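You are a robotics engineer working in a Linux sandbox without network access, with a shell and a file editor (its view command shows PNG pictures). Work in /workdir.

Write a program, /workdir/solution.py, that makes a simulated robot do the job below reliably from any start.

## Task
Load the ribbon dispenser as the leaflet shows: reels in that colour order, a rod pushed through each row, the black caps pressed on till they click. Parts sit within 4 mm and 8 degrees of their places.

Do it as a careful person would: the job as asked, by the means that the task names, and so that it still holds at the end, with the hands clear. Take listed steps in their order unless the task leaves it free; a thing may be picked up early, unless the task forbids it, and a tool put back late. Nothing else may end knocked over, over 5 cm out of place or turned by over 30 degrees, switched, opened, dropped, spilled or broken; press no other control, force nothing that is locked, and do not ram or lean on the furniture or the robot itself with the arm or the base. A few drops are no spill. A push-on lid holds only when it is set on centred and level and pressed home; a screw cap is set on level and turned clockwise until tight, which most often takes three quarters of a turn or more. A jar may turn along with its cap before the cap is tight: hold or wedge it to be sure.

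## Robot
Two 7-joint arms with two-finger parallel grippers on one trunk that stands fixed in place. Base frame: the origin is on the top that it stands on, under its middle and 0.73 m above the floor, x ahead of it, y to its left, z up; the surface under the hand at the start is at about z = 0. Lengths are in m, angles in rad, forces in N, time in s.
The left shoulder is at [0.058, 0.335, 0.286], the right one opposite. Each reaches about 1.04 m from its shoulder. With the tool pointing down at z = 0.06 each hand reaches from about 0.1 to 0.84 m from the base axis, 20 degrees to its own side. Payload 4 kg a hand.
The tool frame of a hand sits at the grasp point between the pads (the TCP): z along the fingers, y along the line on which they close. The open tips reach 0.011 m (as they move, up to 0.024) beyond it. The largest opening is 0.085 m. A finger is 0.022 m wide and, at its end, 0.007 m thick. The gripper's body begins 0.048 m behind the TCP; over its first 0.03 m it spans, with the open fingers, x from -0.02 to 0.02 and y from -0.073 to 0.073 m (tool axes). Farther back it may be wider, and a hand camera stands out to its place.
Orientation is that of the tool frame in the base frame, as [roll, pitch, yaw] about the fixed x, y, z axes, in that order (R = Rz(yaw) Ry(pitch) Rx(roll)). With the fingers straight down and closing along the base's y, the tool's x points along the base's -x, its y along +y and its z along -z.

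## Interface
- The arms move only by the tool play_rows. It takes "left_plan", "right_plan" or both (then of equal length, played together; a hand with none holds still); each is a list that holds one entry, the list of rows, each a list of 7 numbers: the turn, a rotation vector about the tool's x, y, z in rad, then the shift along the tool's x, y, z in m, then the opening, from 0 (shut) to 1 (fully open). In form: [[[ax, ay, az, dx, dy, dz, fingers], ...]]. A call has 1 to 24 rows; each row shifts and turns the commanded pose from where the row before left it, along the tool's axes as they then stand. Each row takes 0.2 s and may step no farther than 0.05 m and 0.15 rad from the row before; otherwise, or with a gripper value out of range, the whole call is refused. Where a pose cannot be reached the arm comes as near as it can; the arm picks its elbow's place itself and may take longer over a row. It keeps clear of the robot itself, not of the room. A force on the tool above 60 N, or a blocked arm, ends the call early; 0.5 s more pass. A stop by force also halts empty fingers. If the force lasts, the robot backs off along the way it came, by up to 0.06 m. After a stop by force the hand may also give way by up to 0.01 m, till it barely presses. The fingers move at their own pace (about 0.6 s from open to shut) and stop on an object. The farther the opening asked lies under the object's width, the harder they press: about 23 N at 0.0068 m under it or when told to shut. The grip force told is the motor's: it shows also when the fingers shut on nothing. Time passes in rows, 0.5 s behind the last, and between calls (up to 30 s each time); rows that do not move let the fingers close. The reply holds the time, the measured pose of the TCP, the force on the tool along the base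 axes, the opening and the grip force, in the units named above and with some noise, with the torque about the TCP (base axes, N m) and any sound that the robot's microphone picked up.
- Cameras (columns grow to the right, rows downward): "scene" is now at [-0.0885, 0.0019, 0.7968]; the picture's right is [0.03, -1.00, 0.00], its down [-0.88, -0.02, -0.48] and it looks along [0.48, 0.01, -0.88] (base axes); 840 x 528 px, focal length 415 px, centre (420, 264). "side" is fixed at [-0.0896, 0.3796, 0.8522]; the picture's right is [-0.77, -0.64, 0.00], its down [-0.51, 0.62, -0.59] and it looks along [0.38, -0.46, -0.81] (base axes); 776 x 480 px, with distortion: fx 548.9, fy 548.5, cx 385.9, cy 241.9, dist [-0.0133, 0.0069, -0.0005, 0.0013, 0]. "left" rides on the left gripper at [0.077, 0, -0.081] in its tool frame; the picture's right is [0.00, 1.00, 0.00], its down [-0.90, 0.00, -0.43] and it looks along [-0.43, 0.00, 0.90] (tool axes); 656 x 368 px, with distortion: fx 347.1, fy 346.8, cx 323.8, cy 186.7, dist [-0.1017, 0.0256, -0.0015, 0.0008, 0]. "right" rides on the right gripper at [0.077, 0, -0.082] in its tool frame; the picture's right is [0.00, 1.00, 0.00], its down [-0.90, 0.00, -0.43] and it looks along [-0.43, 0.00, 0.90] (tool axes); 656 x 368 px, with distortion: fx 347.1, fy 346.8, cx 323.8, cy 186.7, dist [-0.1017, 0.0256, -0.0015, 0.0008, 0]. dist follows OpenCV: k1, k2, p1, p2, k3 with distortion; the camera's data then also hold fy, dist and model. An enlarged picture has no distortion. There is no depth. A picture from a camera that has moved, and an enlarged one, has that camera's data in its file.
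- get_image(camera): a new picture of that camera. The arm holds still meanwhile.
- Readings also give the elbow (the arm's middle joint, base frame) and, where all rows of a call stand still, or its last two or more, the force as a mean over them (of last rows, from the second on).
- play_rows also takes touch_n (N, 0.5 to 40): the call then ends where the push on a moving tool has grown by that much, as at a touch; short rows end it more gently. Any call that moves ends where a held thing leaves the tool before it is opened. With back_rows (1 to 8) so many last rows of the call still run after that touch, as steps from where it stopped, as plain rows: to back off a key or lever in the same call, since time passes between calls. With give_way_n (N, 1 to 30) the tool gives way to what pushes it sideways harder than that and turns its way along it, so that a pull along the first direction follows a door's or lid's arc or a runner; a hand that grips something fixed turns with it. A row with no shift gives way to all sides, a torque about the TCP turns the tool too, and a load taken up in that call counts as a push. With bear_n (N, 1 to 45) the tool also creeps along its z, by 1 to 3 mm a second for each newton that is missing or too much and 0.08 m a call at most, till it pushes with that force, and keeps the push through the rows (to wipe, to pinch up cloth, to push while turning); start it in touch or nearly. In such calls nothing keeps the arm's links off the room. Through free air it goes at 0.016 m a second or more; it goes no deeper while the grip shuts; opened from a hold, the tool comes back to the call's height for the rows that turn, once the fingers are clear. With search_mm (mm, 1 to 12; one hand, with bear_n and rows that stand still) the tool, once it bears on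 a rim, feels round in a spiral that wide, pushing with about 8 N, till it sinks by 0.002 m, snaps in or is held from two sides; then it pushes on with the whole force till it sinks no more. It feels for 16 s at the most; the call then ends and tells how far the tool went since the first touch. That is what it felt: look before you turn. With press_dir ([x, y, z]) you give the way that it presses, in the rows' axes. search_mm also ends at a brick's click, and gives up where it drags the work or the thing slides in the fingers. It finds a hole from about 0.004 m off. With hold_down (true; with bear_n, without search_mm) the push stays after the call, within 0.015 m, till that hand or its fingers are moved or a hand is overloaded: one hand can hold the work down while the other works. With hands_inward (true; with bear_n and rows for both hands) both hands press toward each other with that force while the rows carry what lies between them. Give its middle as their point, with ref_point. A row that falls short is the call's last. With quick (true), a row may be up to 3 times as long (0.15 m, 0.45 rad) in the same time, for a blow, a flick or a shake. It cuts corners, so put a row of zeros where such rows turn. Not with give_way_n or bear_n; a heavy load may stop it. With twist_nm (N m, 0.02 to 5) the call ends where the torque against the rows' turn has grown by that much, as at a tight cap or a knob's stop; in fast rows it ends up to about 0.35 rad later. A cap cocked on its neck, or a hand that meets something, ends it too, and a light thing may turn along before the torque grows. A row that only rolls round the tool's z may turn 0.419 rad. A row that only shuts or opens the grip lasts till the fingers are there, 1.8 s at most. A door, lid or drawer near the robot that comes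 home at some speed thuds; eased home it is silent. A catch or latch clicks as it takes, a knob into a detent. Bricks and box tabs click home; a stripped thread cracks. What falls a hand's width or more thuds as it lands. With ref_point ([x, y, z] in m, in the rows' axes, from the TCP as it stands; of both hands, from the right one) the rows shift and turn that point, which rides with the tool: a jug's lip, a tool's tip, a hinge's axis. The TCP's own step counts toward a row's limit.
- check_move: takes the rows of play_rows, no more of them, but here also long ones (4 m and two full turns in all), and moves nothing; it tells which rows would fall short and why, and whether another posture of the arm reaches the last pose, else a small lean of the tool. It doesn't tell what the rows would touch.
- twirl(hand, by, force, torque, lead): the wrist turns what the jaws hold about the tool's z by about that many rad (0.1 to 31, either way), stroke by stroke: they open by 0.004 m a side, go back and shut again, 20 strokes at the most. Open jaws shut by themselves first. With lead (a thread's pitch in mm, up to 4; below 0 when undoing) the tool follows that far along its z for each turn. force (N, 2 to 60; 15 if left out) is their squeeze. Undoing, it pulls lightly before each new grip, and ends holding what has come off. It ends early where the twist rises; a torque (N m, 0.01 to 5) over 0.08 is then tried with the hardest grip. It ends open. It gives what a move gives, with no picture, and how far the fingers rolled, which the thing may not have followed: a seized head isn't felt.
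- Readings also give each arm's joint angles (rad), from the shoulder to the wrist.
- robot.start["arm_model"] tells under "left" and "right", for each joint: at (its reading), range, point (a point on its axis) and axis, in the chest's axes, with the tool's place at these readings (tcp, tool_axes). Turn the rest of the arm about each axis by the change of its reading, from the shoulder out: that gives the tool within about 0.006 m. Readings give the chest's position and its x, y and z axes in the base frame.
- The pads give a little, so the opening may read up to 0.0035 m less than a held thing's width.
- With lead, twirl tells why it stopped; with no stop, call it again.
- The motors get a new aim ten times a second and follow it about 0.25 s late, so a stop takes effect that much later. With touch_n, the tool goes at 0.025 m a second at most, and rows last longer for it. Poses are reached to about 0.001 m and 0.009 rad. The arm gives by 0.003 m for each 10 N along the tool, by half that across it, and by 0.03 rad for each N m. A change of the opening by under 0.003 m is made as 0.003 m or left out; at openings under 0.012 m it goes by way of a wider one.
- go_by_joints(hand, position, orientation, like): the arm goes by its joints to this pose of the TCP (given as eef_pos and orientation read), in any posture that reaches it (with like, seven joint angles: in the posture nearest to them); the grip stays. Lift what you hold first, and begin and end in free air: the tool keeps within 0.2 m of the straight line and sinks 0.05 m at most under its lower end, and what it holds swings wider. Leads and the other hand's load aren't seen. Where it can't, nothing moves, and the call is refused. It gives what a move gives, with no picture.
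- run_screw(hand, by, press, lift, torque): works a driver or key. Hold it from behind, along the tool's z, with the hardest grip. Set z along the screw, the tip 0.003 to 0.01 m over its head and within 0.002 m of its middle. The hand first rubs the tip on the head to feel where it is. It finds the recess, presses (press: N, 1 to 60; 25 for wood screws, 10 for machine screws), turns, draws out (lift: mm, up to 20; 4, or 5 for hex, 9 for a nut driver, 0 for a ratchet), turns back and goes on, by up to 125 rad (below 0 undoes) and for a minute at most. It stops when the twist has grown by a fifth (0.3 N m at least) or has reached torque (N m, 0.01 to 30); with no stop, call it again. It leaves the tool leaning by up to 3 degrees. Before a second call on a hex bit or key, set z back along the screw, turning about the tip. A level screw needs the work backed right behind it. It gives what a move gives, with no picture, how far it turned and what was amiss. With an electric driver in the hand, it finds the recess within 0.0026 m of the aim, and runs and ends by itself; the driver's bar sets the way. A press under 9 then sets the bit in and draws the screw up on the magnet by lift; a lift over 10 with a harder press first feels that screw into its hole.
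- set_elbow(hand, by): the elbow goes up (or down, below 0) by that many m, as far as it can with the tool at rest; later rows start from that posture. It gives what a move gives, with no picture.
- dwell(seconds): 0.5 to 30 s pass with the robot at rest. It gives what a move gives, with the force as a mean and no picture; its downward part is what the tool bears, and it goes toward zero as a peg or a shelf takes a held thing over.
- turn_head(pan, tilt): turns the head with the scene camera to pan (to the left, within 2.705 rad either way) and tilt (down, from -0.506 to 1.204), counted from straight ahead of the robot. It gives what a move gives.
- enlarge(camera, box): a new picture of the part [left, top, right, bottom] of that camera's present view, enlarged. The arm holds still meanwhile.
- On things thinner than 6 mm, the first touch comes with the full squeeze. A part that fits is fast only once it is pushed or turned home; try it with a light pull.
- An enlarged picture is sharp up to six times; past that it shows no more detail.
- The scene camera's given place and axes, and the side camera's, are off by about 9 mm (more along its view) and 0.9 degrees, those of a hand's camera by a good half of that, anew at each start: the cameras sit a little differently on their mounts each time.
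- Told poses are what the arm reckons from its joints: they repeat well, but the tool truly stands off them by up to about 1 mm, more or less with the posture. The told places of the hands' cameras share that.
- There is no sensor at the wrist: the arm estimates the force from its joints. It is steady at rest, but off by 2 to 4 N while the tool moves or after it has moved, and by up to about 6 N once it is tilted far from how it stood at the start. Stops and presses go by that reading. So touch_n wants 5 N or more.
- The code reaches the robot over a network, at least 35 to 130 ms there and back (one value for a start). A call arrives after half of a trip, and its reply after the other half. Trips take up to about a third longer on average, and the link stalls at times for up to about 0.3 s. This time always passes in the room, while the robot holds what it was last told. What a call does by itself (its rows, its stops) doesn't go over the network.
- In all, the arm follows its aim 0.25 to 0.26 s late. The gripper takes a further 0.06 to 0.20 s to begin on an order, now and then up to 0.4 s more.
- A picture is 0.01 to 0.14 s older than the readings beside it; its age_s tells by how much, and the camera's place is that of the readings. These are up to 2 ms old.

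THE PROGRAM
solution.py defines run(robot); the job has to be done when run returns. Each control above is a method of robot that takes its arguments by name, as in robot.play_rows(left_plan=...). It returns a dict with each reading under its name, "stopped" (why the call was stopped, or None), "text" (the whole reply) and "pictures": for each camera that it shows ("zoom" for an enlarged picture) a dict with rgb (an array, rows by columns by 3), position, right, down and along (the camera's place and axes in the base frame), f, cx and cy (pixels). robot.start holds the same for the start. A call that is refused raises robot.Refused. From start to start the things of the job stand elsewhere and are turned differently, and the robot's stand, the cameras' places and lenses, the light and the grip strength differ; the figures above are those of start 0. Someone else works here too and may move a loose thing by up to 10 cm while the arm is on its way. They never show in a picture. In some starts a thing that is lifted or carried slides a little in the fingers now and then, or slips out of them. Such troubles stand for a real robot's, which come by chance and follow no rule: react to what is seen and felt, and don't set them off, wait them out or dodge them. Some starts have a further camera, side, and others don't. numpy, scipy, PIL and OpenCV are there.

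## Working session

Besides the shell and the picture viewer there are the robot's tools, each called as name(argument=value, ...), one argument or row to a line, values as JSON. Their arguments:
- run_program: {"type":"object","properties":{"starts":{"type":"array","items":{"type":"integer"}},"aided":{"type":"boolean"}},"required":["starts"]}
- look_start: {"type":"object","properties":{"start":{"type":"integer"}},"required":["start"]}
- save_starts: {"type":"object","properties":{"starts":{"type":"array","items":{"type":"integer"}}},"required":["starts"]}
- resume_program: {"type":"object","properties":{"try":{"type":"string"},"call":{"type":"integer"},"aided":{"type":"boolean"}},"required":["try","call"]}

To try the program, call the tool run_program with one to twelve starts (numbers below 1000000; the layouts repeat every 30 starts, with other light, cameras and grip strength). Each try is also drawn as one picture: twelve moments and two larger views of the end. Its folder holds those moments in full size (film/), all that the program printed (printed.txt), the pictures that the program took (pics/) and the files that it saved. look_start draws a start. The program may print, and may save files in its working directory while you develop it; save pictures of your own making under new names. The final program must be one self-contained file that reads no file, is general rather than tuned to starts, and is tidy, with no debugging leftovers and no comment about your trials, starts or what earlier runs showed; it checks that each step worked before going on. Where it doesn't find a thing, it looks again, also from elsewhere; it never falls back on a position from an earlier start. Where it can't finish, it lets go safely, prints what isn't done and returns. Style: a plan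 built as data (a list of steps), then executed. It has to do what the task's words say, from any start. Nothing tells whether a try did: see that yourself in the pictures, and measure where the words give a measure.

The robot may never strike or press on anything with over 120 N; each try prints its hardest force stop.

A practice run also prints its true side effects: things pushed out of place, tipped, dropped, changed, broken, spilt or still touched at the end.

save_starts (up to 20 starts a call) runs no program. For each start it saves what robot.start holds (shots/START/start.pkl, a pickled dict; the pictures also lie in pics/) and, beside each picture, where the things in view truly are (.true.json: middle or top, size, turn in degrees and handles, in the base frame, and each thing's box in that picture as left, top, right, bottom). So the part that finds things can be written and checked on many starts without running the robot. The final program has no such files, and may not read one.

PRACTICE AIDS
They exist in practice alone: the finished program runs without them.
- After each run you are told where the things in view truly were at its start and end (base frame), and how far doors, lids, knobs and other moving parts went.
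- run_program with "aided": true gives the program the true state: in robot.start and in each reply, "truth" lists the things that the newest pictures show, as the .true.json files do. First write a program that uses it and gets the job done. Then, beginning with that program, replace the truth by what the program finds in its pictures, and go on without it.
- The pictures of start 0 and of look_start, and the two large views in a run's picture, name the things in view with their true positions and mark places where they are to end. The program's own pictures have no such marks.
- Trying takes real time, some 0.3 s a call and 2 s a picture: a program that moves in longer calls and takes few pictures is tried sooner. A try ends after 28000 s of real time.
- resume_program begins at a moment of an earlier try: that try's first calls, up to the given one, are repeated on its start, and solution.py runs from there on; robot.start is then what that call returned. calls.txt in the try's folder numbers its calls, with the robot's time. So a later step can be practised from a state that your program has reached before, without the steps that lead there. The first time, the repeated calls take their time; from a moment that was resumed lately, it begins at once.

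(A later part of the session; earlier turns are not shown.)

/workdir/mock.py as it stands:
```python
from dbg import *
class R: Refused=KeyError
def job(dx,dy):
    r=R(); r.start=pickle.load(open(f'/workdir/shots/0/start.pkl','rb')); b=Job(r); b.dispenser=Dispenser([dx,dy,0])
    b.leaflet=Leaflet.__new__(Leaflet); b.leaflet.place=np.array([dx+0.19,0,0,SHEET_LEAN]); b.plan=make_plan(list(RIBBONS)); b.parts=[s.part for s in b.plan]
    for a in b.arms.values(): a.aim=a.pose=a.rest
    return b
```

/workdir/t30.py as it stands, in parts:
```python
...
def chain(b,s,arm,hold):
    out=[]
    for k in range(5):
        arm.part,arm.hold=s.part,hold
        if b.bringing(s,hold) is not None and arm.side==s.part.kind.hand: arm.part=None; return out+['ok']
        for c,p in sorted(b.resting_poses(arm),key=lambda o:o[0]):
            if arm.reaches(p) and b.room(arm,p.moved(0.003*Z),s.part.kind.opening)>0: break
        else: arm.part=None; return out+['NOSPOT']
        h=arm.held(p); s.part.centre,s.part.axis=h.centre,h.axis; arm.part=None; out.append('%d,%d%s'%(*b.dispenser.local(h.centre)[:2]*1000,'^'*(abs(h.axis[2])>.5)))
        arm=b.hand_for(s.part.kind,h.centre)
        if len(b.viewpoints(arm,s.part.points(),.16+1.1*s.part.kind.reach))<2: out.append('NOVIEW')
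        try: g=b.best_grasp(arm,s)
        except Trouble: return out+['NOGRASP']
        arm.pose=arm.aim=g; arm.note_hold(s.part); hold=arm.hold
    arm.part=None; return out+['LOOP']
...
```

```bash
cd /workdir && cat parts/h_job.py
```

```text
# ---------------------------------------------------------------- the job

TRIES, PLACE_TOLERANCE, ANGLE_TOLERANCE = 8, 0.004, np.radians(8)
ROD_HOME, CAP_HOME = -WALL_OUT - ROD_NECK, WALL_OUT + CAP_END
ROD_BEFORE, CAP_STARTED = -WALL_OUT - ROD_TIP - 0.012, CAP_HOME + 0.004
ROD_STARTED = 0.06  # a rod this deep in its row stays there when let go
POCKET_OFFSETS = np.array([0, 1, -1, 0.5, -0.5, 2, -2, 1.5, -1.5, 3, -3]) / 1000
HOLE_OFFSETS = 0.0025 * np.array([0 * Z, Z, -Z, X, -X])
RESTING_SPOTS = list(product((-0.09, -0.04, 0.01, 0.05, 0.095), (0.11, 0.15, 0.21, 0.27, 0.41, 0.47)))
PRESSES = range(10, 41, 3)  # the rising forces on a cap, in newtons
GIVE = 0.0004  # how far a pressing hand gives way for each newton


@dataclass(eq=False)
class Step:
    """One part and the action that fits it. Places are those of its middle, in the dispenser's frame."""
    action: Callable
    part: Part
    row: str
    brought: np.ndarray  # where the hand brings it
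    place: np.ndarray  # where it ends
    tries: int = 0

    @property
    def sense(self):
        """How the part's axis ends, along the rods or against them."""
        return -1 if self.part.kind is CAP else 1

    def __str__(self):
        return f"{self.part} of the {self.row} row"


def make_plan(colours):
    """The job as a list of steps: the reels in these colours, then the rods, then the caps."""
    rows = (("far", np.array([ROW_X, 0, AXLE_Z])), ("near", np.array([-ROW_X, 0, AXLE_Z])))
    pockets = [(row, middle + (k - 1.5) * PITCH * Y) for row, middle in rows for k in range(4)]
    return ([Step(Job.seat_reel, Part(REEL, colour), row, pocket, pocket)
             for colour, (row, pocket) in zip(colours, pockets)] +
            [Step(Job.thread_rod, Part(ROD, "wood"), row, middle + ROD_BEFORE * Y, middle + ROD_HOME * Y)
             for row, middle in rows] +
            [Step(Job.press_cap, Part(CAP, "black"), row, middle + CAP_STARTED * Y, middle + CAP_HOME * Y)
             for row, middle in rows])


class Job(Bench):
    """The actions on the parts, and the running of the plan."""

    def __init__(self, robot):
        super().__init__(robot)
        self.plan, self.failed_grasps, self.troubles = [], [], (Trouble, robot.Refused)

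    def bringing(self, step, hold):
        """The pose in which its own hand brings the step's part with that hold, or None if the hold won't do."""
        arm = self.arms[hold.kind.hand]
        pose = arm.placing(hold, self.dispenser.at(step.brought), step.sense * self.dispenser.way)
        if abs(hold.axis[2]) < 0.4 and arm.reaches(pose) and self.room(arm, pose, hold.kind.width, step.part) > -0.0005:
            return pose

    def usable(self, arm, step):
        """The pose in which the hand brings the step's part with its present hold."""
        pose = self.bringing(step, arm.hold)
        if pose is None or arm.side != step.part.kind.hand:
            raise Trouble(f"the {step.part} needs a better grip")
        return pose

    def grasps(self, arm, step):
        """Ways to grip the step's part as (cost, pose). Those like one that has failed cost more."""
        part, kind = step.part, step.part.kind
        pitches = np.arange(-1, 2) if kind is ROD else np.arange(-10, 11)
        for way, pitch, (rank, along) in product((1, -1), 0.155 * pitches, enumerate(kind.grips)):
            axis = way * np.array([np.cos(pitch), 0, np.sin(pitch)])
            hold = Part(kind, part.colour, kind.depth * Z - along * axis, axis)
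            upright = holding(hold, part.centre, part.axis)
            cost = 3 * abs(pitch) + 0.4 * rank + 2 * (self.bringing(step, hold) is None)
            for roll in np.arange(-31, 32) * 0.1:
                pose = upright.turned(roll * part.axis, part.centre)
                if pose.tilt < 1:
                    failures = sum((abs((pose.R * other.R).sum(0)) > 0.9).all() for other in self.failed_grasps)
                    yield cost + pose.tilt + 0.2 * angle_between(pose.R[:, 0], arm.inward) + 0.4 * failures, pose

    def best_grasp(self, arm, step):
        """The grasp that costs least, where each millimetre of room that it lacks counts too."""
        kind, best, least = step.part.kind, None, np.inf
        for cost, pose in sorted(self.grasps(arm, step), key=lambda option: option[0]):
            if cost < least and arm.reaches(pose) and arm.reaches(pose.back(0.05)):
                room = min(self.room(arm, pose.back(back), opening, step.part)
                           for back, opening in ((0, kind.width), (0, kind.opening), (0.025, kind.opening)))
                cost += 1500 * max(0, 0.0008 - room)
                if room > -0.003 and cost < least:
                    best, least = pose, cost
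        if best is None:
            raise Trouble(f"the fingers can't get at the {step.part}")
        return best

    def fetch(self, step):
        """Grips the step's part and takes it out of where it lies."""
        part = step.part
        arm = self.hand_for(part.kind, part.centre)
        self.misses.append(replace(part))
        pose = self.best_grasp(arm, step)
        self.failed_grasps.append(pose)
        self.travel(arm, pose.back(0.055), part.kind.opening)
        arm.go(pose.back(0.03))
        if not arm.feel(pose, 8, 0.002):
            raise Trouble(f"something is in the way to the {part}")
        arm.take(part)
        self.misses.pop()
        self.failed_grasps.clear()
        self.lift(arm)
        self.track_dispenser()
        return arm

    def lift(self, arm):
        """Raises what the hand holds, once a rod's tip is drawn out of its row."""
        tip = arm.held(arm.pose).at(ROD_TIP)
        if arm.part.kind is ROD and self.dispenser.hides(tip):
            arm.go(arm.aim.moved(-(self.dispenser.local(tip)[1] + WALL_OUT + 0.012) * self.dispenser.way), step=0.01)
        arm.go(arm.aim.moved(0.03 * Z), step=0.015)

    def depth(self, part, step):
        """How far the tip of a rod is in the step's row, or its rod's tip in a cap; below zero if it isn't."""
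        x, y, z = self.dispenser.local(part.at(ROD_TIP) if part.kind is ROD else part.centre) - step.place * [1, 0, 1]
        if np.hypot(x, z) > 0.01 or y < -WALL_OUT or part.kind is CAP and y < WALL_OUT:
            return -1
        return y + WALL_OUT if part.kind is ROD else ROD_HOME + ROD_TIP + CAP_END - y

    def check_hold(self, arm):
        """Sees how the part lies in the fingers now."""
        guess, closing = arm.held(arm.pose), arm.pose.R[:, 1]
        views = [self.look_at(arm, guess)]
        if guess.kind is ROD:
            views.append(self.zoom(guess.centre, 0.15))

        def between_pads(states):
            aside = (states[:, :3] - arm.pose.p) @ closing
            return np.column_stack([states[:, :3] - np.outer(aside - np.clip(aside, -0.001, 0.001), closing),
                                    unit(states[:, 3:] - np.outer(states[:, 3:] @ closing, closing))])

        states = np.concatenate([poses_near(guess.centre, spread, guess.axis, spread / guess.kind.reach, 1000)
                                 for spread in (0.002, 0.006, 0.012)])
        seen = guess.match(views, states, between_pads)
        if seen.score < 0.6 * SURE:
            raise Trouble(f"the {seen} can't be made out in the fingers")
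        arm.note_hold(seen)

    def resting_poses(self, arm):
        """Poses that set the held part on a free spot where its own hand gets at it, as (cost, pose)."""
        things = [part for part in self.parts if part is not arm.part and part.centre is not None]
        axes = [turn(angle * Z) @ self.dispenser.way for angle in np.arange(8) * np.pi / 4] + [Z, -Z]
        own = self.arms[arm.part.kind.hand]
        for (x, y), side, axis in product(RESTING_SPOTS, (1, -1), axes):
            lain = replace(arm.hold, centre=self.dispenser.at([x, side * y, 0]), axis=axis)
            lain.centre += (BOARD_Z * (y < BOARD[1, 1]) - lain.points()[:, 2].min()) * Z
            points = lain.points()
            room = min(0.04, self.dispenser.free_round(points), *(thing.distance(points).min() for thing in things))
            handy = self.hand_for(lain.kind, lain.centre) is own and own.reaches(Pose(lain.centre, own.rest.R))
            if room > 0.012 and handy and box_distance(points, WORKSPACE).max() < -0.08:
                for roll in np.arange(-3, 3.2, 0.25):
                    pose = holding(arm.hold, lain.centre, axis, roll)
                    effort = 0.3 * pose.turn_to(arm.aim) + 3 * norm(pose.p - arm.aim.p)
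                    if pose.tilt < 1:
                        yield 5 * abs(axis[2]) + pose.tilt + effort - 25 * room, pose

    def lay_down(self, arm):
        """Sets what the hand holds on a free spot, with its axis level if that can be."""
        with suppress(Trouble):
            self.check_hold(arm)
        for _, pose in sorted(self.resting_poses(arm), key=lambda option: option[0]):
            if arm.reaches(pose) and self.room(arm, pose.moved(0.003 * Z), arm.hold.kind.opening) > 0:
                self.travel(arm, pose.moved(0.025 * Z))
                arm.feel(pose.moved(-0.012 * Z), 6, 0.002, 0.003)
                arm.release()
                return
        raise Trouble(f"there is no free spot for the {arm.part}")

    def in_place(self, seen, step):
        return (norm(seen.centre - self.dispenser.at(step.place)) < PLACE_TOLERANCE and
                abs(seen.axis @ self.dispenser.way) > np.cos(ANGLE_TOLERANCE))

    def shows_done(self, view, step):
        """Whether the view bears out the step's part in its place, and no pose near it much better."""
        place, way = self.dispenser.at(step.place), step.sense * self.dispenser.way

        def match(shift, wobble):
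            low, high = np.r_[place - shift, way - wobble], np.r_[place + shift, way + wobble]
            return step.part.match([view], RANDOM.uniform(low, high, (1500, 6)),
                                   lambda states: with_unit_axes(np.clip(states, low, high)), EXACT[1:-1],
                                   self.dispenser.hides).score

        return match(0.002, 0.03) > max(0.75 * SURE, 0.8 * match(0.012, 0.3))

    def note_done(self, step):
        step.part.centre, step.part.axis = self.dispenser.at(step.place), step.sense * self.dispenser.way
        if step.part not in self.fitted:
            self.fitted.append(step.part)

    def confirm(self, step, view):
        if not self.shows_done(view, step):
            raise Trouble(f"the {step.part} isn't seen in its place")

    def seat_reel(self, step):
        """Lowers the reel into its pocket, feeling for it along the row if it lands on a divider."""
        if self.in_place(step.part, step):
            return self.note_done(step)
        arm = self.fetch(step)
        self.travel(arm, self.usable(arm, step).moved(0.055 * Z))
        for offset in POCKET_OFFSETS:
            self.check_hold(arm)
            goal = self.usable(arm, step).moved(offset * self.dispenser.way)
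            arm.go(goal.moved(0.022 * Z), step=0.015)
            if arm.feel(goal.moved(-0.002 * Z), 6, 0.006, 0.004):
                arm.release()
                self.note_done(step)
                arm.go(arm.aim.moved(0.055 * Z), step=0.02)
                return self.confirm(step, arm.look())
            arm.go(goal.moved(0.035 * Z), step=0.015)
        raise Trouble(f"the {step.part} won't go into its pocket")

    def start_rod(self, step):
        """Takes the rod and pushes it in as far as the fingers can follow."""
        arm = self.fetch(step)
        way, mouth = self.dispenser.way, self.dispenser.at([step.place[0], -WALL_OUT, AXLE_Z])
        self.travel(arm, self.usable(arm, step))
        for offset in HOLE_OFFSETS:
            self.check_hold(arm)
            start = self.usable(arm, step).moved(offset)
            stroke = (mouth - start.p) @ way - 0.016
            if stroke < ROD_STARTED + 0.012:
                raise Trouble("the rod needs a better grip")
            arm.go(start, step=0.01)
            if arm.feel(start.moved(stroke * way), 10, 0.004):
                arm.release()
                arm.go(arm.aim.moved(0.045 * Z), step=0.02)
                return
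            arm.go(start, step=0.01)
        raise Trouble("the rod won't go into its row")

    def get_behind(self, arm, point, way):
        """Brings the shut fingers down a little short of the point."""
        self.travel(arm, arm.behind(point - 0.012 * way, way).moved(0.04 * Z), 0)
        if not arm.feel(arm.behind(point - 0.012 * way, way), 8, 0.002, 0.01):
            raise Trouble(f"something is in the way of the {arm.side} fingers")

    def thread_rod(self, step):
        """Starts the rod in its row, and pushes it home by its head with the shut fingers."""
        rod, arm = step.part, self.arms["right"]
        if self.in_place(rod, step):
            return self.note_done(step)
        if self.depth(rod, step) < ROD_STARTED:
            self.start_rod(step)
        way, home = self.dispenser.way, self.dispenser.at(step.place + ROD_END * Y)
        self.get_behind(arm, home + (rod.at(ROD_END) - home) @ way * way, way)
        if arm.feel(arm.behind(home + 0.004 * way, way), 10, 0.007):
            self.note_done(step)
        else:
            rod.centre = self.dispenser.at(step.place) + (arm.pose.p - arm.behind(home, way).p) @ way * way
        arm.go(arm.aim.moved(-0.01 * way), arm.aim.moved(0.05 * Z - 0.01 * way), step=0.02)
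        self.confirm(step, self.zoom(rod.centre, 0.16))

    def back_rod(self, step):
        """Sets the right hand's shut fingers against the head of the row's rod."""
        arm, way = self.arms["right"], self.dispenser.way
        head = self.dispenser.at([step.place[0], ROD_HOME + ROD_END, AXLE_Z])
        self.get_behind(arm, head, way)
        arm.feel(arm.behind(head + 0.005 * way, way), 7, 0.008, 0.002)

    def start_cap(self, step):
        """Takes the cap and slips it over the rod's tip, feeling round for that if it doesn't go on."""
        arm = self.fetch(step)
        way, arm.clicked = self.dispenser.way, False
        self.travel(arm, self.usable(arm, step).moved(0.016 * way))
        self.back_rod(step)
        for offset in HOLE_OFFSETS:
            self.check_hold(arm)
            goal = self.usable(arm, step).moved(offset)
            arm.go(goal.moved(0.016 * way), step=0.01)
            if arm.feel(goal.moved(-0.003 * way), 8, 0.007, 0.002):
                arm.release()
                arm.go(arm.aim.moved(0.045 * Z), step=0.02)
                return
            arm.go(goal.moved(0.016 * way), step=0.01)
        raise Trouble("the cap won't go onto the rod's tip")

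    def move_both(self, goals, step):
        """Moves both hands at once and lets them settle. Tells whether that ran to its end."""
        paths = {arm: arm.path([goal], step) for arm, goal in goals.items()}
        count, plans = max(map(len, paths.values())) + 2, {}
        for arm, path in paths.items():
            plans |= arm.plan(path + path[-1:] * (count - len(path)))
        reply = self.robot.play_rows(**plans)
        for arm, goal in goals.items():
            arm.read(reply)
            arm.aim = arm.pose if reply["stopped"] else goal
        return not reply["stopped"]

    def squeeze(self):
        """Presses the hands together along the rods, ever harder till just past a click, and parts them again."""
        ways = {arm: arm.inward[1] * self.dispenser.way for arm in self.arms.values()}
        for force in PRESSES:
            clicked = self.arms["left"].clicked
            goals = {arm: arm.aim.moved(GIVE * np.clip(force + arm.force @ way, 0, 7) * way)
                     for arm, way in ways.items()}
            if not self.move_both(goals, 0.004) or clicked:
                break
        for distance in (0, 0.025):
            self.move_both({arm: arm.pose.moved(-distance * way) for arm, way in ways.items()}, 0.01)

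    def press_cap(self, step):
        """Starts the cap on its rod, and presses it till it clicks while the other hand backs the rod."""
        cap, arm = step.part, self.arms["left"]
        if self.depth(cap, step) < 0:
            self.start_cap(step)
        else:
            self.back_rod(step)
        way = self.dispenser.way
        home = self.dispenser.at(step.place + CAP_END * Y + HOLE_OFFSETS[(step.tries - 1) % len(HOLE_OFFSETS)])
        self.get_behind(arm, home + ((cap.centre - home) @ way + CAP_END) * way, -way)
        arm.feel(arm.behind(home, -way), 8, 0.008, 0.002)
        self.squeeze()
        if not arm.clicked:
            raise Trouble("the cap didn't click")
        arm.clicked = False
        self.note_done(step)
        self.free_hands()

    def free_hands(self):
        """Draws the hands back from the work, has them set down what they hold, and sends them to rest."""
        for arm in self.arms.values():
            if arm.part and arm.part.kind is CAP and self.dispenser.hides(arm.held(arm.pose).centre):
                arm.release()
            if arm.part:
                self.lift(arm)
            elif arm.aim.p[2] < TRAVEL_HEIGHTS[0]:
                arm.go(arm.aim.back(0.05), step=0.02)
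        for arm in self.arms.values():
            if arm.part:
                self.make_way(arm)
                self.lay_down(arm)
                arm.go(arm.aim.back(0.05), step=0.02)
        self.make_way()

    def locked(self, step):
        """Whether a rod or a cap that was fitted after it holds the step's part in its row."""
        return any(later.part in self.fitted for later in self.plan[self.plan.index(step):]
                   if later.row == step.row and later.part.kind is not step.part.kind)

    def review(self):
        """Looks over the fitted reels and rods, and tells which aren't seen in place. Loose ones are taken up again."""
        self.free_hands()
        if not self.track_dispenser():
            self.find_dispenser()
        view, amiss = self.zoom(self.dispenser.at(AXLE_Z * Z), 0.16), []
        for step in self.plan:
            if step.part in self.fitted:
                self.note_done(step)
                if not (step.part.kind is CAP or self.shows_done(view, step) or
                        self.inspect(step.part, replace(step.part), False) and self.in_place(step.part, step)):
                    print(f"{step}: no longer seen in its place")
                    amiss.append(step)
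                    if not self.locked(step):
                        self.fitted.remove(step.part)
        self.make_way()
        return amiss

    def perform(self, step):
        step.tries += 1
        self.locate(step.part)
        step.action(self, step)

    def undone(self):
        return [step for step in self.plan if step.part not in self.fitted]

    def persist(self, action):
        """Runs an action, up to three times if it meets with trouble."""
        for left in (2, 1, 0):
            try:
                return action()
            except self.troubles as trouble:
                if not left:
                    raise
                print(f"Once more: {trouble}")

    def execute(self, plan):
        """Takes the steps in their order, with a review after each sort of part and after any trouble."""
        self.plan, self.parts, amiss = plan, [step.part for step in plan], []
        self.survey(self.board_views(), REEL, ROD)
        while self.undone():
            step = self.undone()[0]
            if step.tries == TRIES:
                raise Trouble(f"the {step} failed {TRIES} times")
            try:
                self.perform(step)
                if any(other.part.kind is step.part.kind for other in self.undone()):
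                    continue
            except self.troubles as trouble:
                print(f"{step}: {trouble}")
            amiss = self.persist(self.review)
        if amiss:
            raise Trouble("the last review didn't find in its place: " + ", ".join(map(str, amiss)))

    def give_up(self):
        """Leaves the hands empty and clear. What can't be set on a free spot is set down where it is."""
        with suppress(*self.troubles):
            self.free_hands()
        for arm in self.arms.values():
            with suppress(*self.troubles):
                if arm.part:
                    arm.feel(arm.aim.moved(-arm.aim.p[2] * Z), 6, 0.002)
                    arm.release()
                arm.go(arm.aim.raised(0.2))


def run(robot):
    job = Job(robot)
    try:
        job.persist(job.ready_arms)
        job.persist(job.calibrate)
        job.execute(make_plan(job.persist(job.read_leaflet)))
        print("Done: the dispenser is loaded.")
    except Exception as trouble:
        job.give_up()
        print(f"Stopped: {trouble}")
        print("Not done:", ", ".join(map(str, job.undone())) or ("the last check" if job.plan else "the whole job"))
```

```bash
cd /workdir && cat parts/g_bench.py; cat harness.py; cat rep.py
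```

```text
# ---------------------------------------------------------------- the bench: seeing and getting about

HEAD_POSES = ((0, 1.1), (0.5, 1.0), (-0.5, 1.0), (0, 0.8))
# Views of the dispenser for each hand's camera: turn of the hand, height, and shift along x and y.
SURVEY_VIEWS = ((0, 0.12, 0, 0), (0.8, 0.09, 0, 0), (-0.8, 0.09, 0, 0), (0, 0.07, 0.05, 0), (0, 0.07, -0.05, 0))
ROBOT_BODY = np.array([box((-0.1, 0.08), (-0.055, 0.055), (0, 1))] +
                      [box((0, 0.115), (s * 0.275, s * 0.39), (0, 0.33)) for s in (1, -1)])
WORKSPACE = box((-0.12, 0.68), (-0.62, 0.62), (-1, 1))[None]  # beyond it there may be walls
AGREED = 0.35  # the share of the dispenser's edges that a fit has to find
CARRY_STEP, TRAVEL_HEIGHTS = 0.025, (0.11, 0.14, 0.19, 0.26, 0.34)


class Bench:
    """The robot and all that it knows of what stands before it."""

    def __init__(self, robot):
        self.robot, self.scene = robot, Camera("scene")
        self.arms = {side: Arm(robot, side) for side in ("left", "right")}
        self.overview = self.dispenser = self.leaflet = None
        self.parts, self.fitted, self.misses = [], [], []

    def turn_head(self, pan, tilt):
        self.robot.turn_head(pan=pan, tilt=tilt)
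        self.overview = View(self.robot.get_image(camera="scene")["pictures"]["scene"], self.scene)

    def zoom(self, point, half_width, wide=None):
        """An enlarged view round that point, by the camera of the wide view or else from the head."""
        wide = wide or self.overview
        half = wide.size * np.clip(half_width * wide.scale(point) / wide.size[0], 1 / 12, 1 / 2)
        middle = np.clip(wide.project(point), half, wide.size - half)
        reply = self.robot.enlarge(camera=wide.camera.name, box=np.r_[middle - half, middle + half].round(2).tolist())
        return View(reply["pictures"]["zoom"], wide.camera)

    def look_at(self, arm, part):
        """A view of the part by the hand's camera, enlarged if it is a cap."""
        return self.zoom(part.centre, 0.055, arm.look()) if part.kind is CAP else arm.look()

    def ready_arms(self):
        """Lifts the hands and sends them to rest, the right one first, which leaves the left one room."""
        left, right = self.arms.values()
        right.go(right.aim.raised(right.rest.p[2]), Pose(right.rest.p, right.aim.R))
        right.straighten()
        left.go(left.aim.raised(left.rest.p[2]))
        left.straighten()

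    def find_dispenser(self):
        for head_pose in HEAD_POSES:
            self.turn_head(*head_pose)
            for guess in dispenser_guesses(self.overview):
                dispenser = Dispenser(guess)
                view = self.zoom(dispenser.at(AXLE_Z * Z), 0.16)
                if dispenser.fit([view], (0.012, 0.008, 0.004, 0.002, 0.001), 0.02) > 0.75 * AGREED:
                    self.dispenser = dispenser
                    return
        raise Trouble("the dispenser is nowhere to be seen")

    def calibrate_hand(self, arm):
        """Learns how a hand's camera sits and sees colours, and tells where it finds the dispenser."""
        self.make_way(arm)
        views = []
        for angle, height, x, y in SURVEY_VIEWS:
            target = self.dispenser.at([x, y, AXLE_Z])
            arm.go(arm.leaned(Pose(target + height * Z, turn(angle * Z) @ arm.rest.R), pivot=target), opening=WIDEST)
            views.append(arm.look())
        trials = []
        for x, y in product((0, 0.025, -0.025), repeat=2):
            arm.camera.mount, trial = np.zeros(6), Dispenser(self.dispenser.place + [x, y, 0])
            trials.append((trial.fit_with_hand_camera(views), trial, arm.camera.mount))
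            if trials[-1][0] > 0.6:
                break
        agreement, found, arm.camera.mount = max(trials, key=lambda trial: trial[0])
        if agreement < AGREED:
            raise Trouble(f"the {arm.side} camera's views of the dispenser don't agree")
        arm.camera.grey = found.grey(views)
        return found

    def calibrate(self):
        """Finds the dispenser, and with it as the target learns how each camera sits and sees colours."""
        self.make_way()
        self.find_dispenser()
        view = self.zoom(self.dispenser.at(AXLE_Z * Z), 0.16)
        ray = view.ray(view.project(self.dispenser.at(AXLE_Z * Z)))
        right, self.dispenser = [self.calibrate_hand(self.arms[side]) for side in ("right", "left")]
        if norm(right.at(0 * Z) - self.dispenser.at(0 * Z)) > 0.005:
            raise Trouble("the hands' cameras don't agree where the dispenser is")
        self.scene.mount[3:] += rotvec(swing(ray, self.dispenser.at(AXLE_Z * Z) - view.eye)) @ view.told_axes
        if self.dispenser.fit([view], (0.004, 0.003, 0.002, 0.001, 0.001), 0, HEAD_MOUNT) < AGREED:
            raise Trouble("the head's view of the dispenser doesn't agree with the hands'")
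        self.scene.grey = self.dispenser.grey([view])

    def read_leaflet(self):
        self.make_way()
        for head_pose in HEAD_POSES:
            if head_pose is not HEAD_POSES[0]:
                self.turn_head(*head_pose)
            self.leaflet = Leaflet(self.overview)
            colours = self.leaflet.read(self.zoom(self.leaflet.at(PATCHES).mean(0), 0.15))
            if colours:
                return colours
        raise Trouble("the leaflet's colours can't be made out")

    def track_dispenser(self):
        """Follows the dispenser, should the board have shifted."""
        before = self.dispenser.place
        view = self.zoom(self.dispenser.at(AXLE_Z * Z), 0.16)
        agreement = self.dispenser.fit([view], (0.002, 0.001, 0.001), 0.002)
        if agreement < AGREED:
            self.dispenser.place = before
            agreement = self.dispenser.fit([view], (0.02, 0.008, 0.004, 0.002, 0.001), 0.01)
        if agreement < AGREED or norm((self.dispenser.place - before) * [1, 1, 0.05]) < 0.0005:
            self.dispenser.place = before
        return agreement >= AGREED

    def clearance(self, points, but=None):
        """How far the points keep from the table and all that is known to stand on it, but for one part."""
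        things = [self.dispenser, self.leaflet, *(p for p in self.parts if p is not but and p.centre is not None)]
        low = points[points[:, 2] < points[:, 2].min() + 0.1]
        return min(points[:, 2].min(), box_distance(points, ROBOT_BODY).min(), -box_distance(points, WORKSPACE).max(),
                   *(thing.distance(points if thing is self.leaflet else low).min() for thing in things if thing))

    def room(self, arm, pose, opening, but=None):
        return self.clearance(pose.at(hand_points(round(opening, 3))), but or arm.part)

    def travel(self, arm, goal, opening=None):
        """Takes the hand up, across at the lowest height that is free, and down to the goal."""
        for height in TRAVEL_HEIGHTS:
            across = arm.unwound(arm.aim.raised(height), goal.raised(height))
            rooms = [self.room(arm, pose, arm.opening) for pose in across[1:-1]]
            if arm.part:
                rooms += [self.clearance(arm.held(pose).points(), arm.part) for pose in across[1:-1]]
            if min(rooms) > 0.005:
                break
        arm.go(*across, goal, step=CARRY_STEP if arm.part else 0.04, opening=opening)

    def make_way(self, worker=None):
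        """Sends the other arm, or both, to rest. An empty arm whose posture has strayed is set right there."""
        for arm in self.arms.values():
            strayed = arm.strayed and not arm.part
            if (arm is not worker or strayed) and norm(arm.aim.p - arm.rest.p) > 0.01:
                arm.go(arm.aim.raised(0.16))
                with suppress(Trouble):
                    self.travel(arm, arm.rest)
            if arm is not worker and norm(arm.aim.p - arm.rest.p) > 0.01 or arm.strayed and not arm.part:
                arm.straighten()

    def hand_for(self, kind, point):
        """The hand that fits such parts, unless the point lies too far over on the other's side."""
        own, other = sorted(self.arms.values(), key=lambda arm: arm.side != kind.hand)
        return own if point @ own.inward < 0.2 else other

    def viewpoints(self, arm, points, distance):
        """Two free poses from which the hand's camera sees the points from different sides, past the walls."""
        point, options = points.mean(0), []
        for angle, tilt, farther in product(np.arange(-3, 3.1, 0.6), (0, 0.35, 0.7), (0, 0.05, 0.12)):
            R = turn(tilt * unit(np.cross(point, Z))) @ turn(angle * Z) @ arm.rest.R
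            pose = Pose(point - R @ (CAMERA_SEAT + (distance + farther) * CAMERA_WAY), R)
            pose = arm.leaned(pose, pivot=point)
            unseen = hidden(self.dispenser.local(points), self.dispenser.local(pose.at(CAMERA_SEAT)), np.array(WALLS))
            options.append((abs(abs(angle) - 0.6) + 3 * tilt + 15 * farther + 8 * unseen.mean(), pose))
        chosen = []
        for _, pose in sorted(options, key=lambda option: option[0]):
            sight = point - pose.at(CAMERA_SEAT)
            if (all(angle_between(sight, point - other.at(CAMERA_SEAT)) > 0.35 for other in chosen)
                    and arm.reaches(pose) and self.room(arm, pose, WIDEST) > 0.01):
                chosen.append(pose)
                if len(chosen) == 2:
                    return sorted(chosen, key=arm.aim.turn_to)
        return []

    def odds(self, part, spot, view):
        """Nil out of reach, on the leaflet's pictures and on the fingers; lower where something else stands."""
        uv = view.project(spot)
        sheet = np.float32(view.project(self.leaflet.at(SHEET_CORNERS)))
        if (box_distance(spot[None], WORKSPACE)[0] > -0.05 or box_distance(spot[None], ROBOT_BODY)[0] < 0 or
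                cv2.pointPolygonTest(sheet, uv.tolist(), False) > 0 or not view.inside(uv, 12) or
                view.camera is not self.scene and uv[1] > 0.65 * view.size[1]):
            return 0
        others = [self.leaflet, *(p for p in self.parts if p.colour != part.colour and p.centre is not None)]
        crowded = (abs(self.dispenser.local(spot)[:2]) < 0.085).all() or any(o.distance(spot) < 0.022 for o in others)
        return 0.75 if crowded else 1

    def trust(self, seen, part):
        """The match's score: nil if it is only another part, fitted already, and less where grips have failed."""
        def near(other):
            return other is not part and other.colour == seen.colour and norm(other.centre - seen.centre) < 0.015

        return 0 if any(map(near, self.fitted)) else seen.score * (0.7 + 0.3 * 0.6 ** sum(map(near, self.misses)))

    def sunk(self, seen, part):
        """Whether the match lies partly inside the table, the dispenser or a fitted part, as no real part can."""
        points = seen.points()
        points = points[~self.dispenser.hides(points)]
        things = [self.dispenser, *(other for other in self.fitted if other is not part)]
        return min(points[:, 2].min(), *(thing.distance(points).min() for thing in things)) < -0.0045

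    def fallen(self, seen, part):
        """The match as it would lie had it dropped straight down."""
        for _ in range(6):
            seen = replace(seen, centre=seen.centre - max(0, self.clearance(seen.points(), part)) * Z)
        return seen

    def closest_match(self, part, guess, views):
        """The part as close views show it near the guess. A match in mid-air is tried again from below."""
        def match(near):
            wide = (near.axis, 0.2) if part.kind is ROD else ()
            states = [poses_near(near.centre, 0.007, near.axis, 0.08), poses_near(near.centre, 0.010, *wide)]
            return part.match(views, np.concatenate(states), hider=self.dispenser.hides)

        seen = match(guess)
        fallen = self.fallen(seen, part)
        return seen if norm(fallen.centre - seen.centre) < 0.005 else max(seen, match(fallen), key=lambda m: m.score)

    def sightings(self, part, views):
        """Distinct places where the views may show the part, the likeliest first."""
        odds, found = partial(self.odds, part), []
        matches = [replace(seen, score=self.trust(seen, part))
                   for view in views for seen in part.sightings(view, odds, self.dispenser.hides)]
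        for seen in sorted(matches, key=lambda seen: -seen.score):
            if seen.score > 0.7 * SURE and all(norm(seen.centre - other.centre) > 0.025 for other in found):
                found.append(seen)
        return found

    def board_views(self):
        self.make_way()
        return [self.zoom(self.dispenser.at([0, y, LYING_Z]), 0.26) for y in (0.2, -0.2)]

    def survey(self, views, *kinds):
        """Notes where the views show the parts of these kinds that are still loose."""
        loose = [part for part in self.parts if part.kind in kinds and part not in self.fitted]
        for colour in dict.fromkeys(part.colour for part in loose):
            alike = [part for part in loose if part.colour == colour]
            found = [seen for seen in self.sightings(alike[0], views)[:len(alike)] if seen.score > SURE]
            for part, seen in zip_longest(alike, sorted(found, key=lambda seen: seen.centre @ (Y - X))):
                part.centre, part.axis = (seen.centre, seen.axis) if seen else (None, None)

    def inspect(self, part, guess, again=True):
        """Looks closely from two sides where the part is thought to be, and tells whether it is there."""
        arm, views = self.hand_for(part.kind, guess.centre), []
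        self.make_way(arm)
        with suppress(Trouble):
            for pose in self.viewpoints(arm, guess.points(), 0.16 + 1.1 * part.kind.reach):
                self.travel(arm, pose, WIDEST)
                views.append(self.look_at(arm, guess))
        if not views:
            return False
        seen = self.closest_match(part, guess, views)
        if self.trust(seen, part) < SURE or self.sunk(seen, part) or not seen.has_its_colour(views):
            return again and any(self.inspect(part, other, False) for other in self.sightings(part, [arm.look()])[:1])
        for twin in self.parts:
            if twin.colour == part.colour and twin.centre is not None and seen.distance(twin.centre) < 0.008:
                twin.centre = None
        sunk = np.clip(-self.clearance(seen.points(), part), 0, 0.0015)
        part.centre, part.axis = seen.centre + sunk * Z, seen.axis
        return True

    def searches(self, kind):
        """Views of ever more of the table: from the head, and then from the hand."""
        views = self.board_views()
        self.survey(views, kind)
        yield views
        yield [self.zoom(np.array([x, y, 0]), 0.3) for x in (0.5, 0.15) for y in (0.45, 0, -0.45)]
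        for y, x in product((0.15, -0.15, 0.45, -0.45), (0.25, 0.5)):
            spot = x * X - y * self.arms[kind.hand].inward
            arm = self.hand_for(kind, spot)
            self.make_way(arm)
            for pose in self.viewpoints(arm, spot[None], 0.4)[:1]:
                with suppress(Trouble):
                    self.travel(arm, pose, WIDEST)
                yield [arm.look()]

    def locate(self, part):
        """Finds the part exactly: where it was last seen, or else by searching."""
        if part.centre is not None and self.inspect(part, self.fallen(part, part)):
            return
        for views in self.searches(part.kind):
            if any(self.inspect(part, seen, False) for seen in self.sightings(part, views)[:3]):
                return
        part.centre, self.misses = None, []
        raise Trouble(f"the {part} is nowhere to be seen")




# ======== development harness ========
import pickle, time as _time, traceback
np.set_printoptions(precision=1, suppress=True, linewidth=200)
LOG = open('log.txt', 'w'); RECORDS = []; _print = print
CONFIG = __CONFIG__
def log(*a): LOG.write(' '.join(map(str, a)) + '\n'); LOG.flush()
def print(*a): log('PRINT', *a); _print(*a)
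class Spy:
    def __init__(s, robot): s.r = robot; s.start = robot.start; s.Refused = robot.Refused; s.n = 0; s.t = 0; s.truth = []; s.drop = None
    def __getattr__(s, name):
        def call(**kw):
            s.n += 1
            r = getattr(s.r, name)(**kw); s.t = r.get('time', s.t)
            for k, p in (r.get('pictures') or {}).items(): p['n'] = (s.n, k); p['truth'] = r.get('truth', [])
            s.text = r.get('text')
            if r.get('heard') or (r.get('stopped') and 'touch_n' not in kw): log('   call', s.n, 'heard', r.get('heard'), 'stopped', r.get('stopped'))
            return r
        return call
_vinit = View.__init__
def _init(s, picture, camera): _vinit(s, picture, camera); s.n = picture.get('n'); s.truth = picture.get('truth', [])
View.__init__ = _init
def true_error(seen, views):
    key = {'rod': 'rod', 'cap': 'cap', 'reel': seen.colour + ' ribbon'}[seen.kind.name]
    T = [t for v in views for t in v.truth if key in t['name']]
    if not T: return None, ''
    t = min(T, key=lambda t: norm(seen.centre - t['centre']))
    return t, 'err %s true yaw %s tilt %s' % ((seen.centre - t['centre']) * 1000, t.get('yaw'), t.get('tilt'))
_match = Part.match
def match(s, views, states, *a, **kw):
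    import sys
    seen = _match(s, views, states, *a, **kw); t, e = true_error(seen, views); who = sys._getframe(1).f_code.co_name
    if who == 'match' and sys._getframe(2).f_code.co_name == 'closest_match': who = 'inspect'
    if who == 'match': SCORES.append(round(float(seen.score), 2))
    else: log('   %s %s %s score %.2f at %s axis %s %s' % (who, [v.n[0] for v in views], seen, seen.score, seen.centre * 1000, np.round(seen.axis, 2).tolist(), e))
    RECORDS.append(dict(who=who, kind=s.kind.name, colour=s.colour, views=[(v.n, v.camera.mount.copy(), v.camera.grey.copy()) for v in views], seen=(seen.centre, seen.axis, seen.score), truth=t, guess=states.mean(0), poses={k: tuple(a.pose) for k, a in JOB.arms.items()}, place=JOB.dispenser.place.copy()))
    return seen
Part.match = match
SCORES = []; _done = Job.shows_done
def shows_done(s, view, step):
    SCORES.clear(); r = _done(s, view, step); log('   shows_done', view.n[0], view.camera.name, step.part, r, *SCORES); return r
Job.shows_done = shows_done
_fit = Dispenser.fit
def fit(s, views, *a):
    r = _fit(s, views, *a)
    if a[1] == 0.003: return r
    pass; T = [t for v in views for t in v.truth if 'dispenser' in t['name']]
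    log('   fit', [v.n[0] for v in views], views[0].camera.name, '%.2f' % r, s.place * 1000, T and (T[0]['centre'], T[0]['yaw']) or ''); return r
Dispenser.fit = fit
_arrived = Arm.arrived
def arrived(s, reply, goal, free):
    try: return _arrived(s, reply, goal, free)
    except Trouble as t:
        log('   TROUBLE call', SPY.n, t, 'goal', goal.p * 1000, 'off', (s.pose.p - goal.p) * 1000, 'joints', np.round(reply[s.side + '_joint angles'], 2).tolist(), [v for k, v in reply.items() if 'out of reach' in k], 'F', s.force); raise
Arm.arrived = arrived
_str = Arm.straighten
def straighten(s):
    if STEP: log('   STRAIGHTEN call', SPY.n + 1, s.side, np.round(s.joints, 2).tolist())
    _str(s)
Arm.straighten = straighten
_mind = Arm.mind_elbow
def mind(s):
    n, e = SPY.n, s.elbow; _mind(s)
    if SPY.n > n or abs(e[1]) > 0.5: log('   ELBOW call', SPY.n, s.side, e * 1000, s.elbow * 1000)
Arm.mind_elbow = mind
_feel = Arm.feel
def feel(s, goal, *a):
    n = SPY.n; r = _feel(s, goal, *a); log('   feel', s.side, n + 1, 'calls', SPY.n - n, r, (s.pose.p - goal.p) * 1000, 'F', s.force, 'w %.1f' % (s.width * 1000)); return r
Arm.feel = feel
_sight = Bench.sightings
def sightings(s, part, views):
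    r = _sight(s, part, views); log('   sightings', [v.n[0] for v in views], part, *['%.2f%s' % (x.score, np.round(x.centre * 1000).astype(int)) for x in r[:4]]); return r
Bench.sightings = sightings
_perform = Job.perform
def perform(s, step):
    global STEP
    STEP = step; log('STEP', step, 'try', step.tries + 1, 'call', SPY.n, 't', SPY.t, 'real %.0f cpu %.0f' % (_time.time() - T0, _time.process_time())); _perform(s, step)
Job.perform = perform
_both = Job.move_both
def both(s, goals, step):
    r = _both(s, goals, step); L, R = s.arms['left'], s.arms['right']; log('   squeeze', r, L.clicked, L.force[1], R.force[1], 'y %.1f %.1f' % (L.pose.p[1] * 1000, R.pose.p[1] * 1000)); return r
Job.move_both = both
_travel = Bench.travel
def travel(s, arm, goal, opening=None):
    key = '%s %s' % (STEP.part.colour, STEP.row) if STEP else None
    if arm.part and key in DROPS:
        share, spin = DROPS.pop(key); mid = arm.aim.raised(0.11).toward(goal.raised(0.11), share); mid = mid.turned(np.array(spin, float), mid.p)
        arm.go(arm.aim.raised(0.11), mid); log('   DROP', key)
        SPY.play_rows(**{arm.side + '_plan': [[[0] * 6 + [(arm.part.kind.width + 0.012) / 0.085]]]}); arm.grip(0)
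    _travel(s, arm, goal, opening)
Bench.travel = travel
_jinit = Job.__init__
def jinit(s, robot):
    global JOB
    JOB = s; _jinit(s, robot)
Job.__init__ = jinit
_give = Job.give_up
def give_up(s):
    log(traceback.format_exc()[-700:]); _give(s)
Job.give_up = give_up
_run = run
def run(robot):
    global SPY, T0, STEP, DROPS
    SPY = Spy(robot); T0 = _time.time(); STEP = None
    DROPS = dict(CONFIG.get('drops', {}))
    if CONFIG.get('random'):
        g = np.random.default_rng(int(abs(robot.start['left_eef_pos'][0] * 1e4 + robot.start['pictures']['scene']['rgb'].sum() % 1000)))
        keys = [c + ' far' for c in ('yellow', 'orange', 'red', 'pink')] + [c + ' near' for c in ('purple', 'blue', 'teal', 'green')]
        n = CONFIG['random']
        for k in [*g.choice(keys, n[0], False), *g.choice(['wood far', 'wood near'], n[1], False), *g.choice(['black far', 'black near'], n[2], False)]:
            DROPS[str(k)] = (g.uniform(0.1, 1), g.normal(size=3) * CONFIG.get('spin', 0.15))
        log('DROPS', DROPS)
    try: _run(SPY)
    except Exception: print(traceback.format_exc()[-900:])
    log('END calls', SPY.n, 't', SPY.t, 'real %.0f' % (_time.time() - T0))
    pickle.dump(RECORDS, open('records.pkl', 'wb'))
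# one compact line per try from the harness log
import sys,re,glob,numpy as np
for f in sorted(sum((glob.glob(f'/workdir/runs/{a}*/log.txt') for a in sys.argv[1:]),[])):
    L=open(f).read().split('\n'); out=[f.split('/')[-2]]
    def sc(pat): 
        v=[float(m.group(1)) for l in L for m in [re.search(pat+r'.*?score (\d\.\d+)',l)] if m]; return '%d-%d'%(min(v)*100,max(v)*100) if v else '-'
    out+=['insp']+[sc(r'inspect .*? %s '%k) for k in('reel','rod','cap')]+['hold']+[sc(r'check_hold .*? %s '%k) for k in('reel','rod','cap')]
    d={k:[float(l.split()[-2]) for l in L if 'shows_done' in l and f' {k} ' in l] for k in('reel','rod','cap')}
    out+=['done']+['%d'%(100*min(v)) if v else '-' for v in d.values()]+['F%d'%sum('shows_done' in l and 'False' in l for l in L)]
    out+=['feelF%d'%sum('   feel' in l and 'False' in l for l in L),'fit',*['%d'%(100*float(re.search(r' (\d\.\d\d) ',l).group(1))) for l in L if '   fit ' in l][:4]]
    out+=['snap',*[l.split()[3] for a,l in zip(L,L[1:]) if 'heard snap' in a and 'squeeze' in l],L[-2].replace('END ','')]
    print(*out)
    for l in L:
        if 'TROUBLE' in l and 'slipped' not in l or 'STRAIGHTEN' in l or 'stopped' in l and 'stopped None' not in l: print('    ',l.strip()[:210])
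```

```bash
cd /workdir && sed -i "s/'^'\*(abs(h.axis\[2\])>.5)/'^'*int(abs(h.axis[2])>.5)/" t30.py && nproc && (timeout 550 python3 t30.py '((.285,-.12),(.335,-.12),(.285,-.07),(.335,-.07))' > o1.txt 2>&1 & timeout 550 python3 t30.py '((.285,-.02),(.335,-.02),(.335,.03),(.335,.08))' > o2.txt 2>&1; wait); cat o1.txt o2.txt
```

```text
2
0.285 -0.12 0 | 10,110 ok | 49,410 ok | 10,110^ 10,110^ 10,110^ 10,110^ 10,110^ LOOP | 10,110^ 10,110^ 10,110^ 10,110^ 10,110^ LOOP
0.285 -0.12 3 | -40,110 ok | 49,470 ok | 10,110^ 10,110^ 10,110^ 10,110^ 10,110^ LOOP | 10,110^ 10,110^ 10,110^ 10,110^ 10,110^ LOOP
0.285 -0.12 7 | 49,410 ok | 95,410 ok | 10,110^ 10,110^ 10,110^ 10,110^ 10,110^ LOOP | 10,110^ 10,110^ 10,110^ 10,110^ 10,110^ LOOP
0.285 -0.12 10 | 49,410 ok | 49,410 ok | 10,110^ 10,110 ok | 10,110^ 10,110 ok
0.335 -0.12 0 | 10,110 ok | 49,110 ok | 10,110^ 10,110^ 10,110^ 10,110^ 10,110^ LOOP | 10,110^ 10,110^ 10,110^ 10,110^ 10,110^ LOOP
0.335 -0.12 3 | -39,110 ok | 10,470 ok | 10,110^ 10,110^ 10,110^ 10,110^ 10,110^ LOOP | 10,110^ 10,110^ 10,110^ 10,110^ 10,110^ LOOP
0.335 -0.12 7 | 10,410 ok | 10,410 ok | 10,110^ 10,110 ok | 10,110^ 10,110 ok
0.335 -0.12 10 | 10,410 ok | 49,410 ok | 10,110^ 10,110 ok | 10,110^ 10,110 ok
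0.285 -0.07 0 | 10,110 ok | -40,110 ok | NOSPOT | 10,110^ 10,110^ 10,110^ 10,110^ 10,110^ LOOP
0.285 -0.07 3 | -40,110 ok | -40,110 ok | NOSPOT | 10,110^ 10,110^ 10,110^ 10,110^ 10,110^ LOOP
0.285 -0.07 7 | 49,410 ok | 95,410 ok | NOSPOT | 10,110^ 10,110^ 10,110^ 10,110^ 10,110^ LOOP
0.285 -0.07 10 | 49,410 ok | 49,410 ok | 10,110^ 95,110 ok | 10,110^ 95,110 ok
0.335 -0.07 0 | 10,110 ok | -39,110 ok | 10,110^ 10,110^ 10,110^ 10,110^ 10,110^ LOOP | 10,110^ 10,110^ 10,110^ 10,110^ 10,110^ LOOP
0.335 -0.07 3 | -39,110 ok | -39,110 ok | 10,110^ 10,110^ 10,110^ 10,110^ 10,110^ LOOP | 10,110^ 10,110^ 10,110^ 10,110^ 10,110^ LOOP
0.335 -0.07 7 | 10,410 ok | 10,410 ok | 10,110^ 10,110^ 10,110^ 10,110^ 10,110^ LOOP | 10,110^ 10,110^ 10,110^ 10,110^ 10,110^ LOOP
0.335 -0.07 10 | 10,410 ok | 49,410 ok | 10,110^ 10,110 ok | 10,110^ 10,110 ok
0.285 -0.02 0 | 10,110 ok | -40,110 ok | -40,-150 ok | 10,-150^ 10,-150 ok
0.285 -0.02 3 | -40,110 ok | -40,110 ok | -40,-150 ok | 10,-150^ 10,-150 ok
0.285 -0.02 7 | 10,-150 ok | 10,-150 ok | -40,-150 ok | 10,-150^ 10,-150 ok
0.285 -0.02 10 | 10,-150 ok | 9,-150 ok | 10,-150^ 10,-150 ok | 10,-150^ 10,-150 ok
0.335 -0.02 0 | 10,110 ok | -39,110 ok | -39,-150 ok | 10,-150^ 10,-150 ok
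0.335 -0.02 3 | -39,110 ok | -39,110 ok | -39,-150 ok | 10,-150^ 10,-150 ok
0.335 -0.02 7 | 10,-150 ok | 10,-150 ok | -39,-150 ok | 10,-150^ 10,-150 ok
0.335 -0.02 10 | 10,-150 ok | 10,-150 ok | 10,-150^ 10,-150 ok | 10,-150^ 10,-150 ok
0.335 0.03 0 | 10,110 ok | -39,110 ok | 49,-210 ok | 10,-150^ 10,-150 ok
0.335 0.03 3 | -39,110 ok | -39,110 ok | 49,-210 ok | 10,-150^ 10,-150 ok
0.335 0.03 7 | 10,-150 ok | 10,-150 ok | 49,-210 ok | 10,-150^ 10,-150 ok
0.335 0.03 10 | 10,-150 ok | 10,-150 ok | 10,-150^ 10,-150 ok | 10,-150^ 10,-150 ok
0.335 0.08 0 | 10,110 ok | 49,-150 ok | 49,-210 ok | 10,-150^ 49,-150 ok
0.335 0.08 3 | 10,-150 ok | 49,-150 ok | 49,-210 ok | 10,-150^ 49,-150 ok
0.335 0.08 7 | 10,-150 ok | 49,-150 ok | 49,-210 ok | 10,-150^ 49,-150 ok
0.335 0.08 10 | 10,-150 ok | 9,-150 ok | 49,-150^ 10,-150 ok | 10,-150^ 10,-150 ok
```

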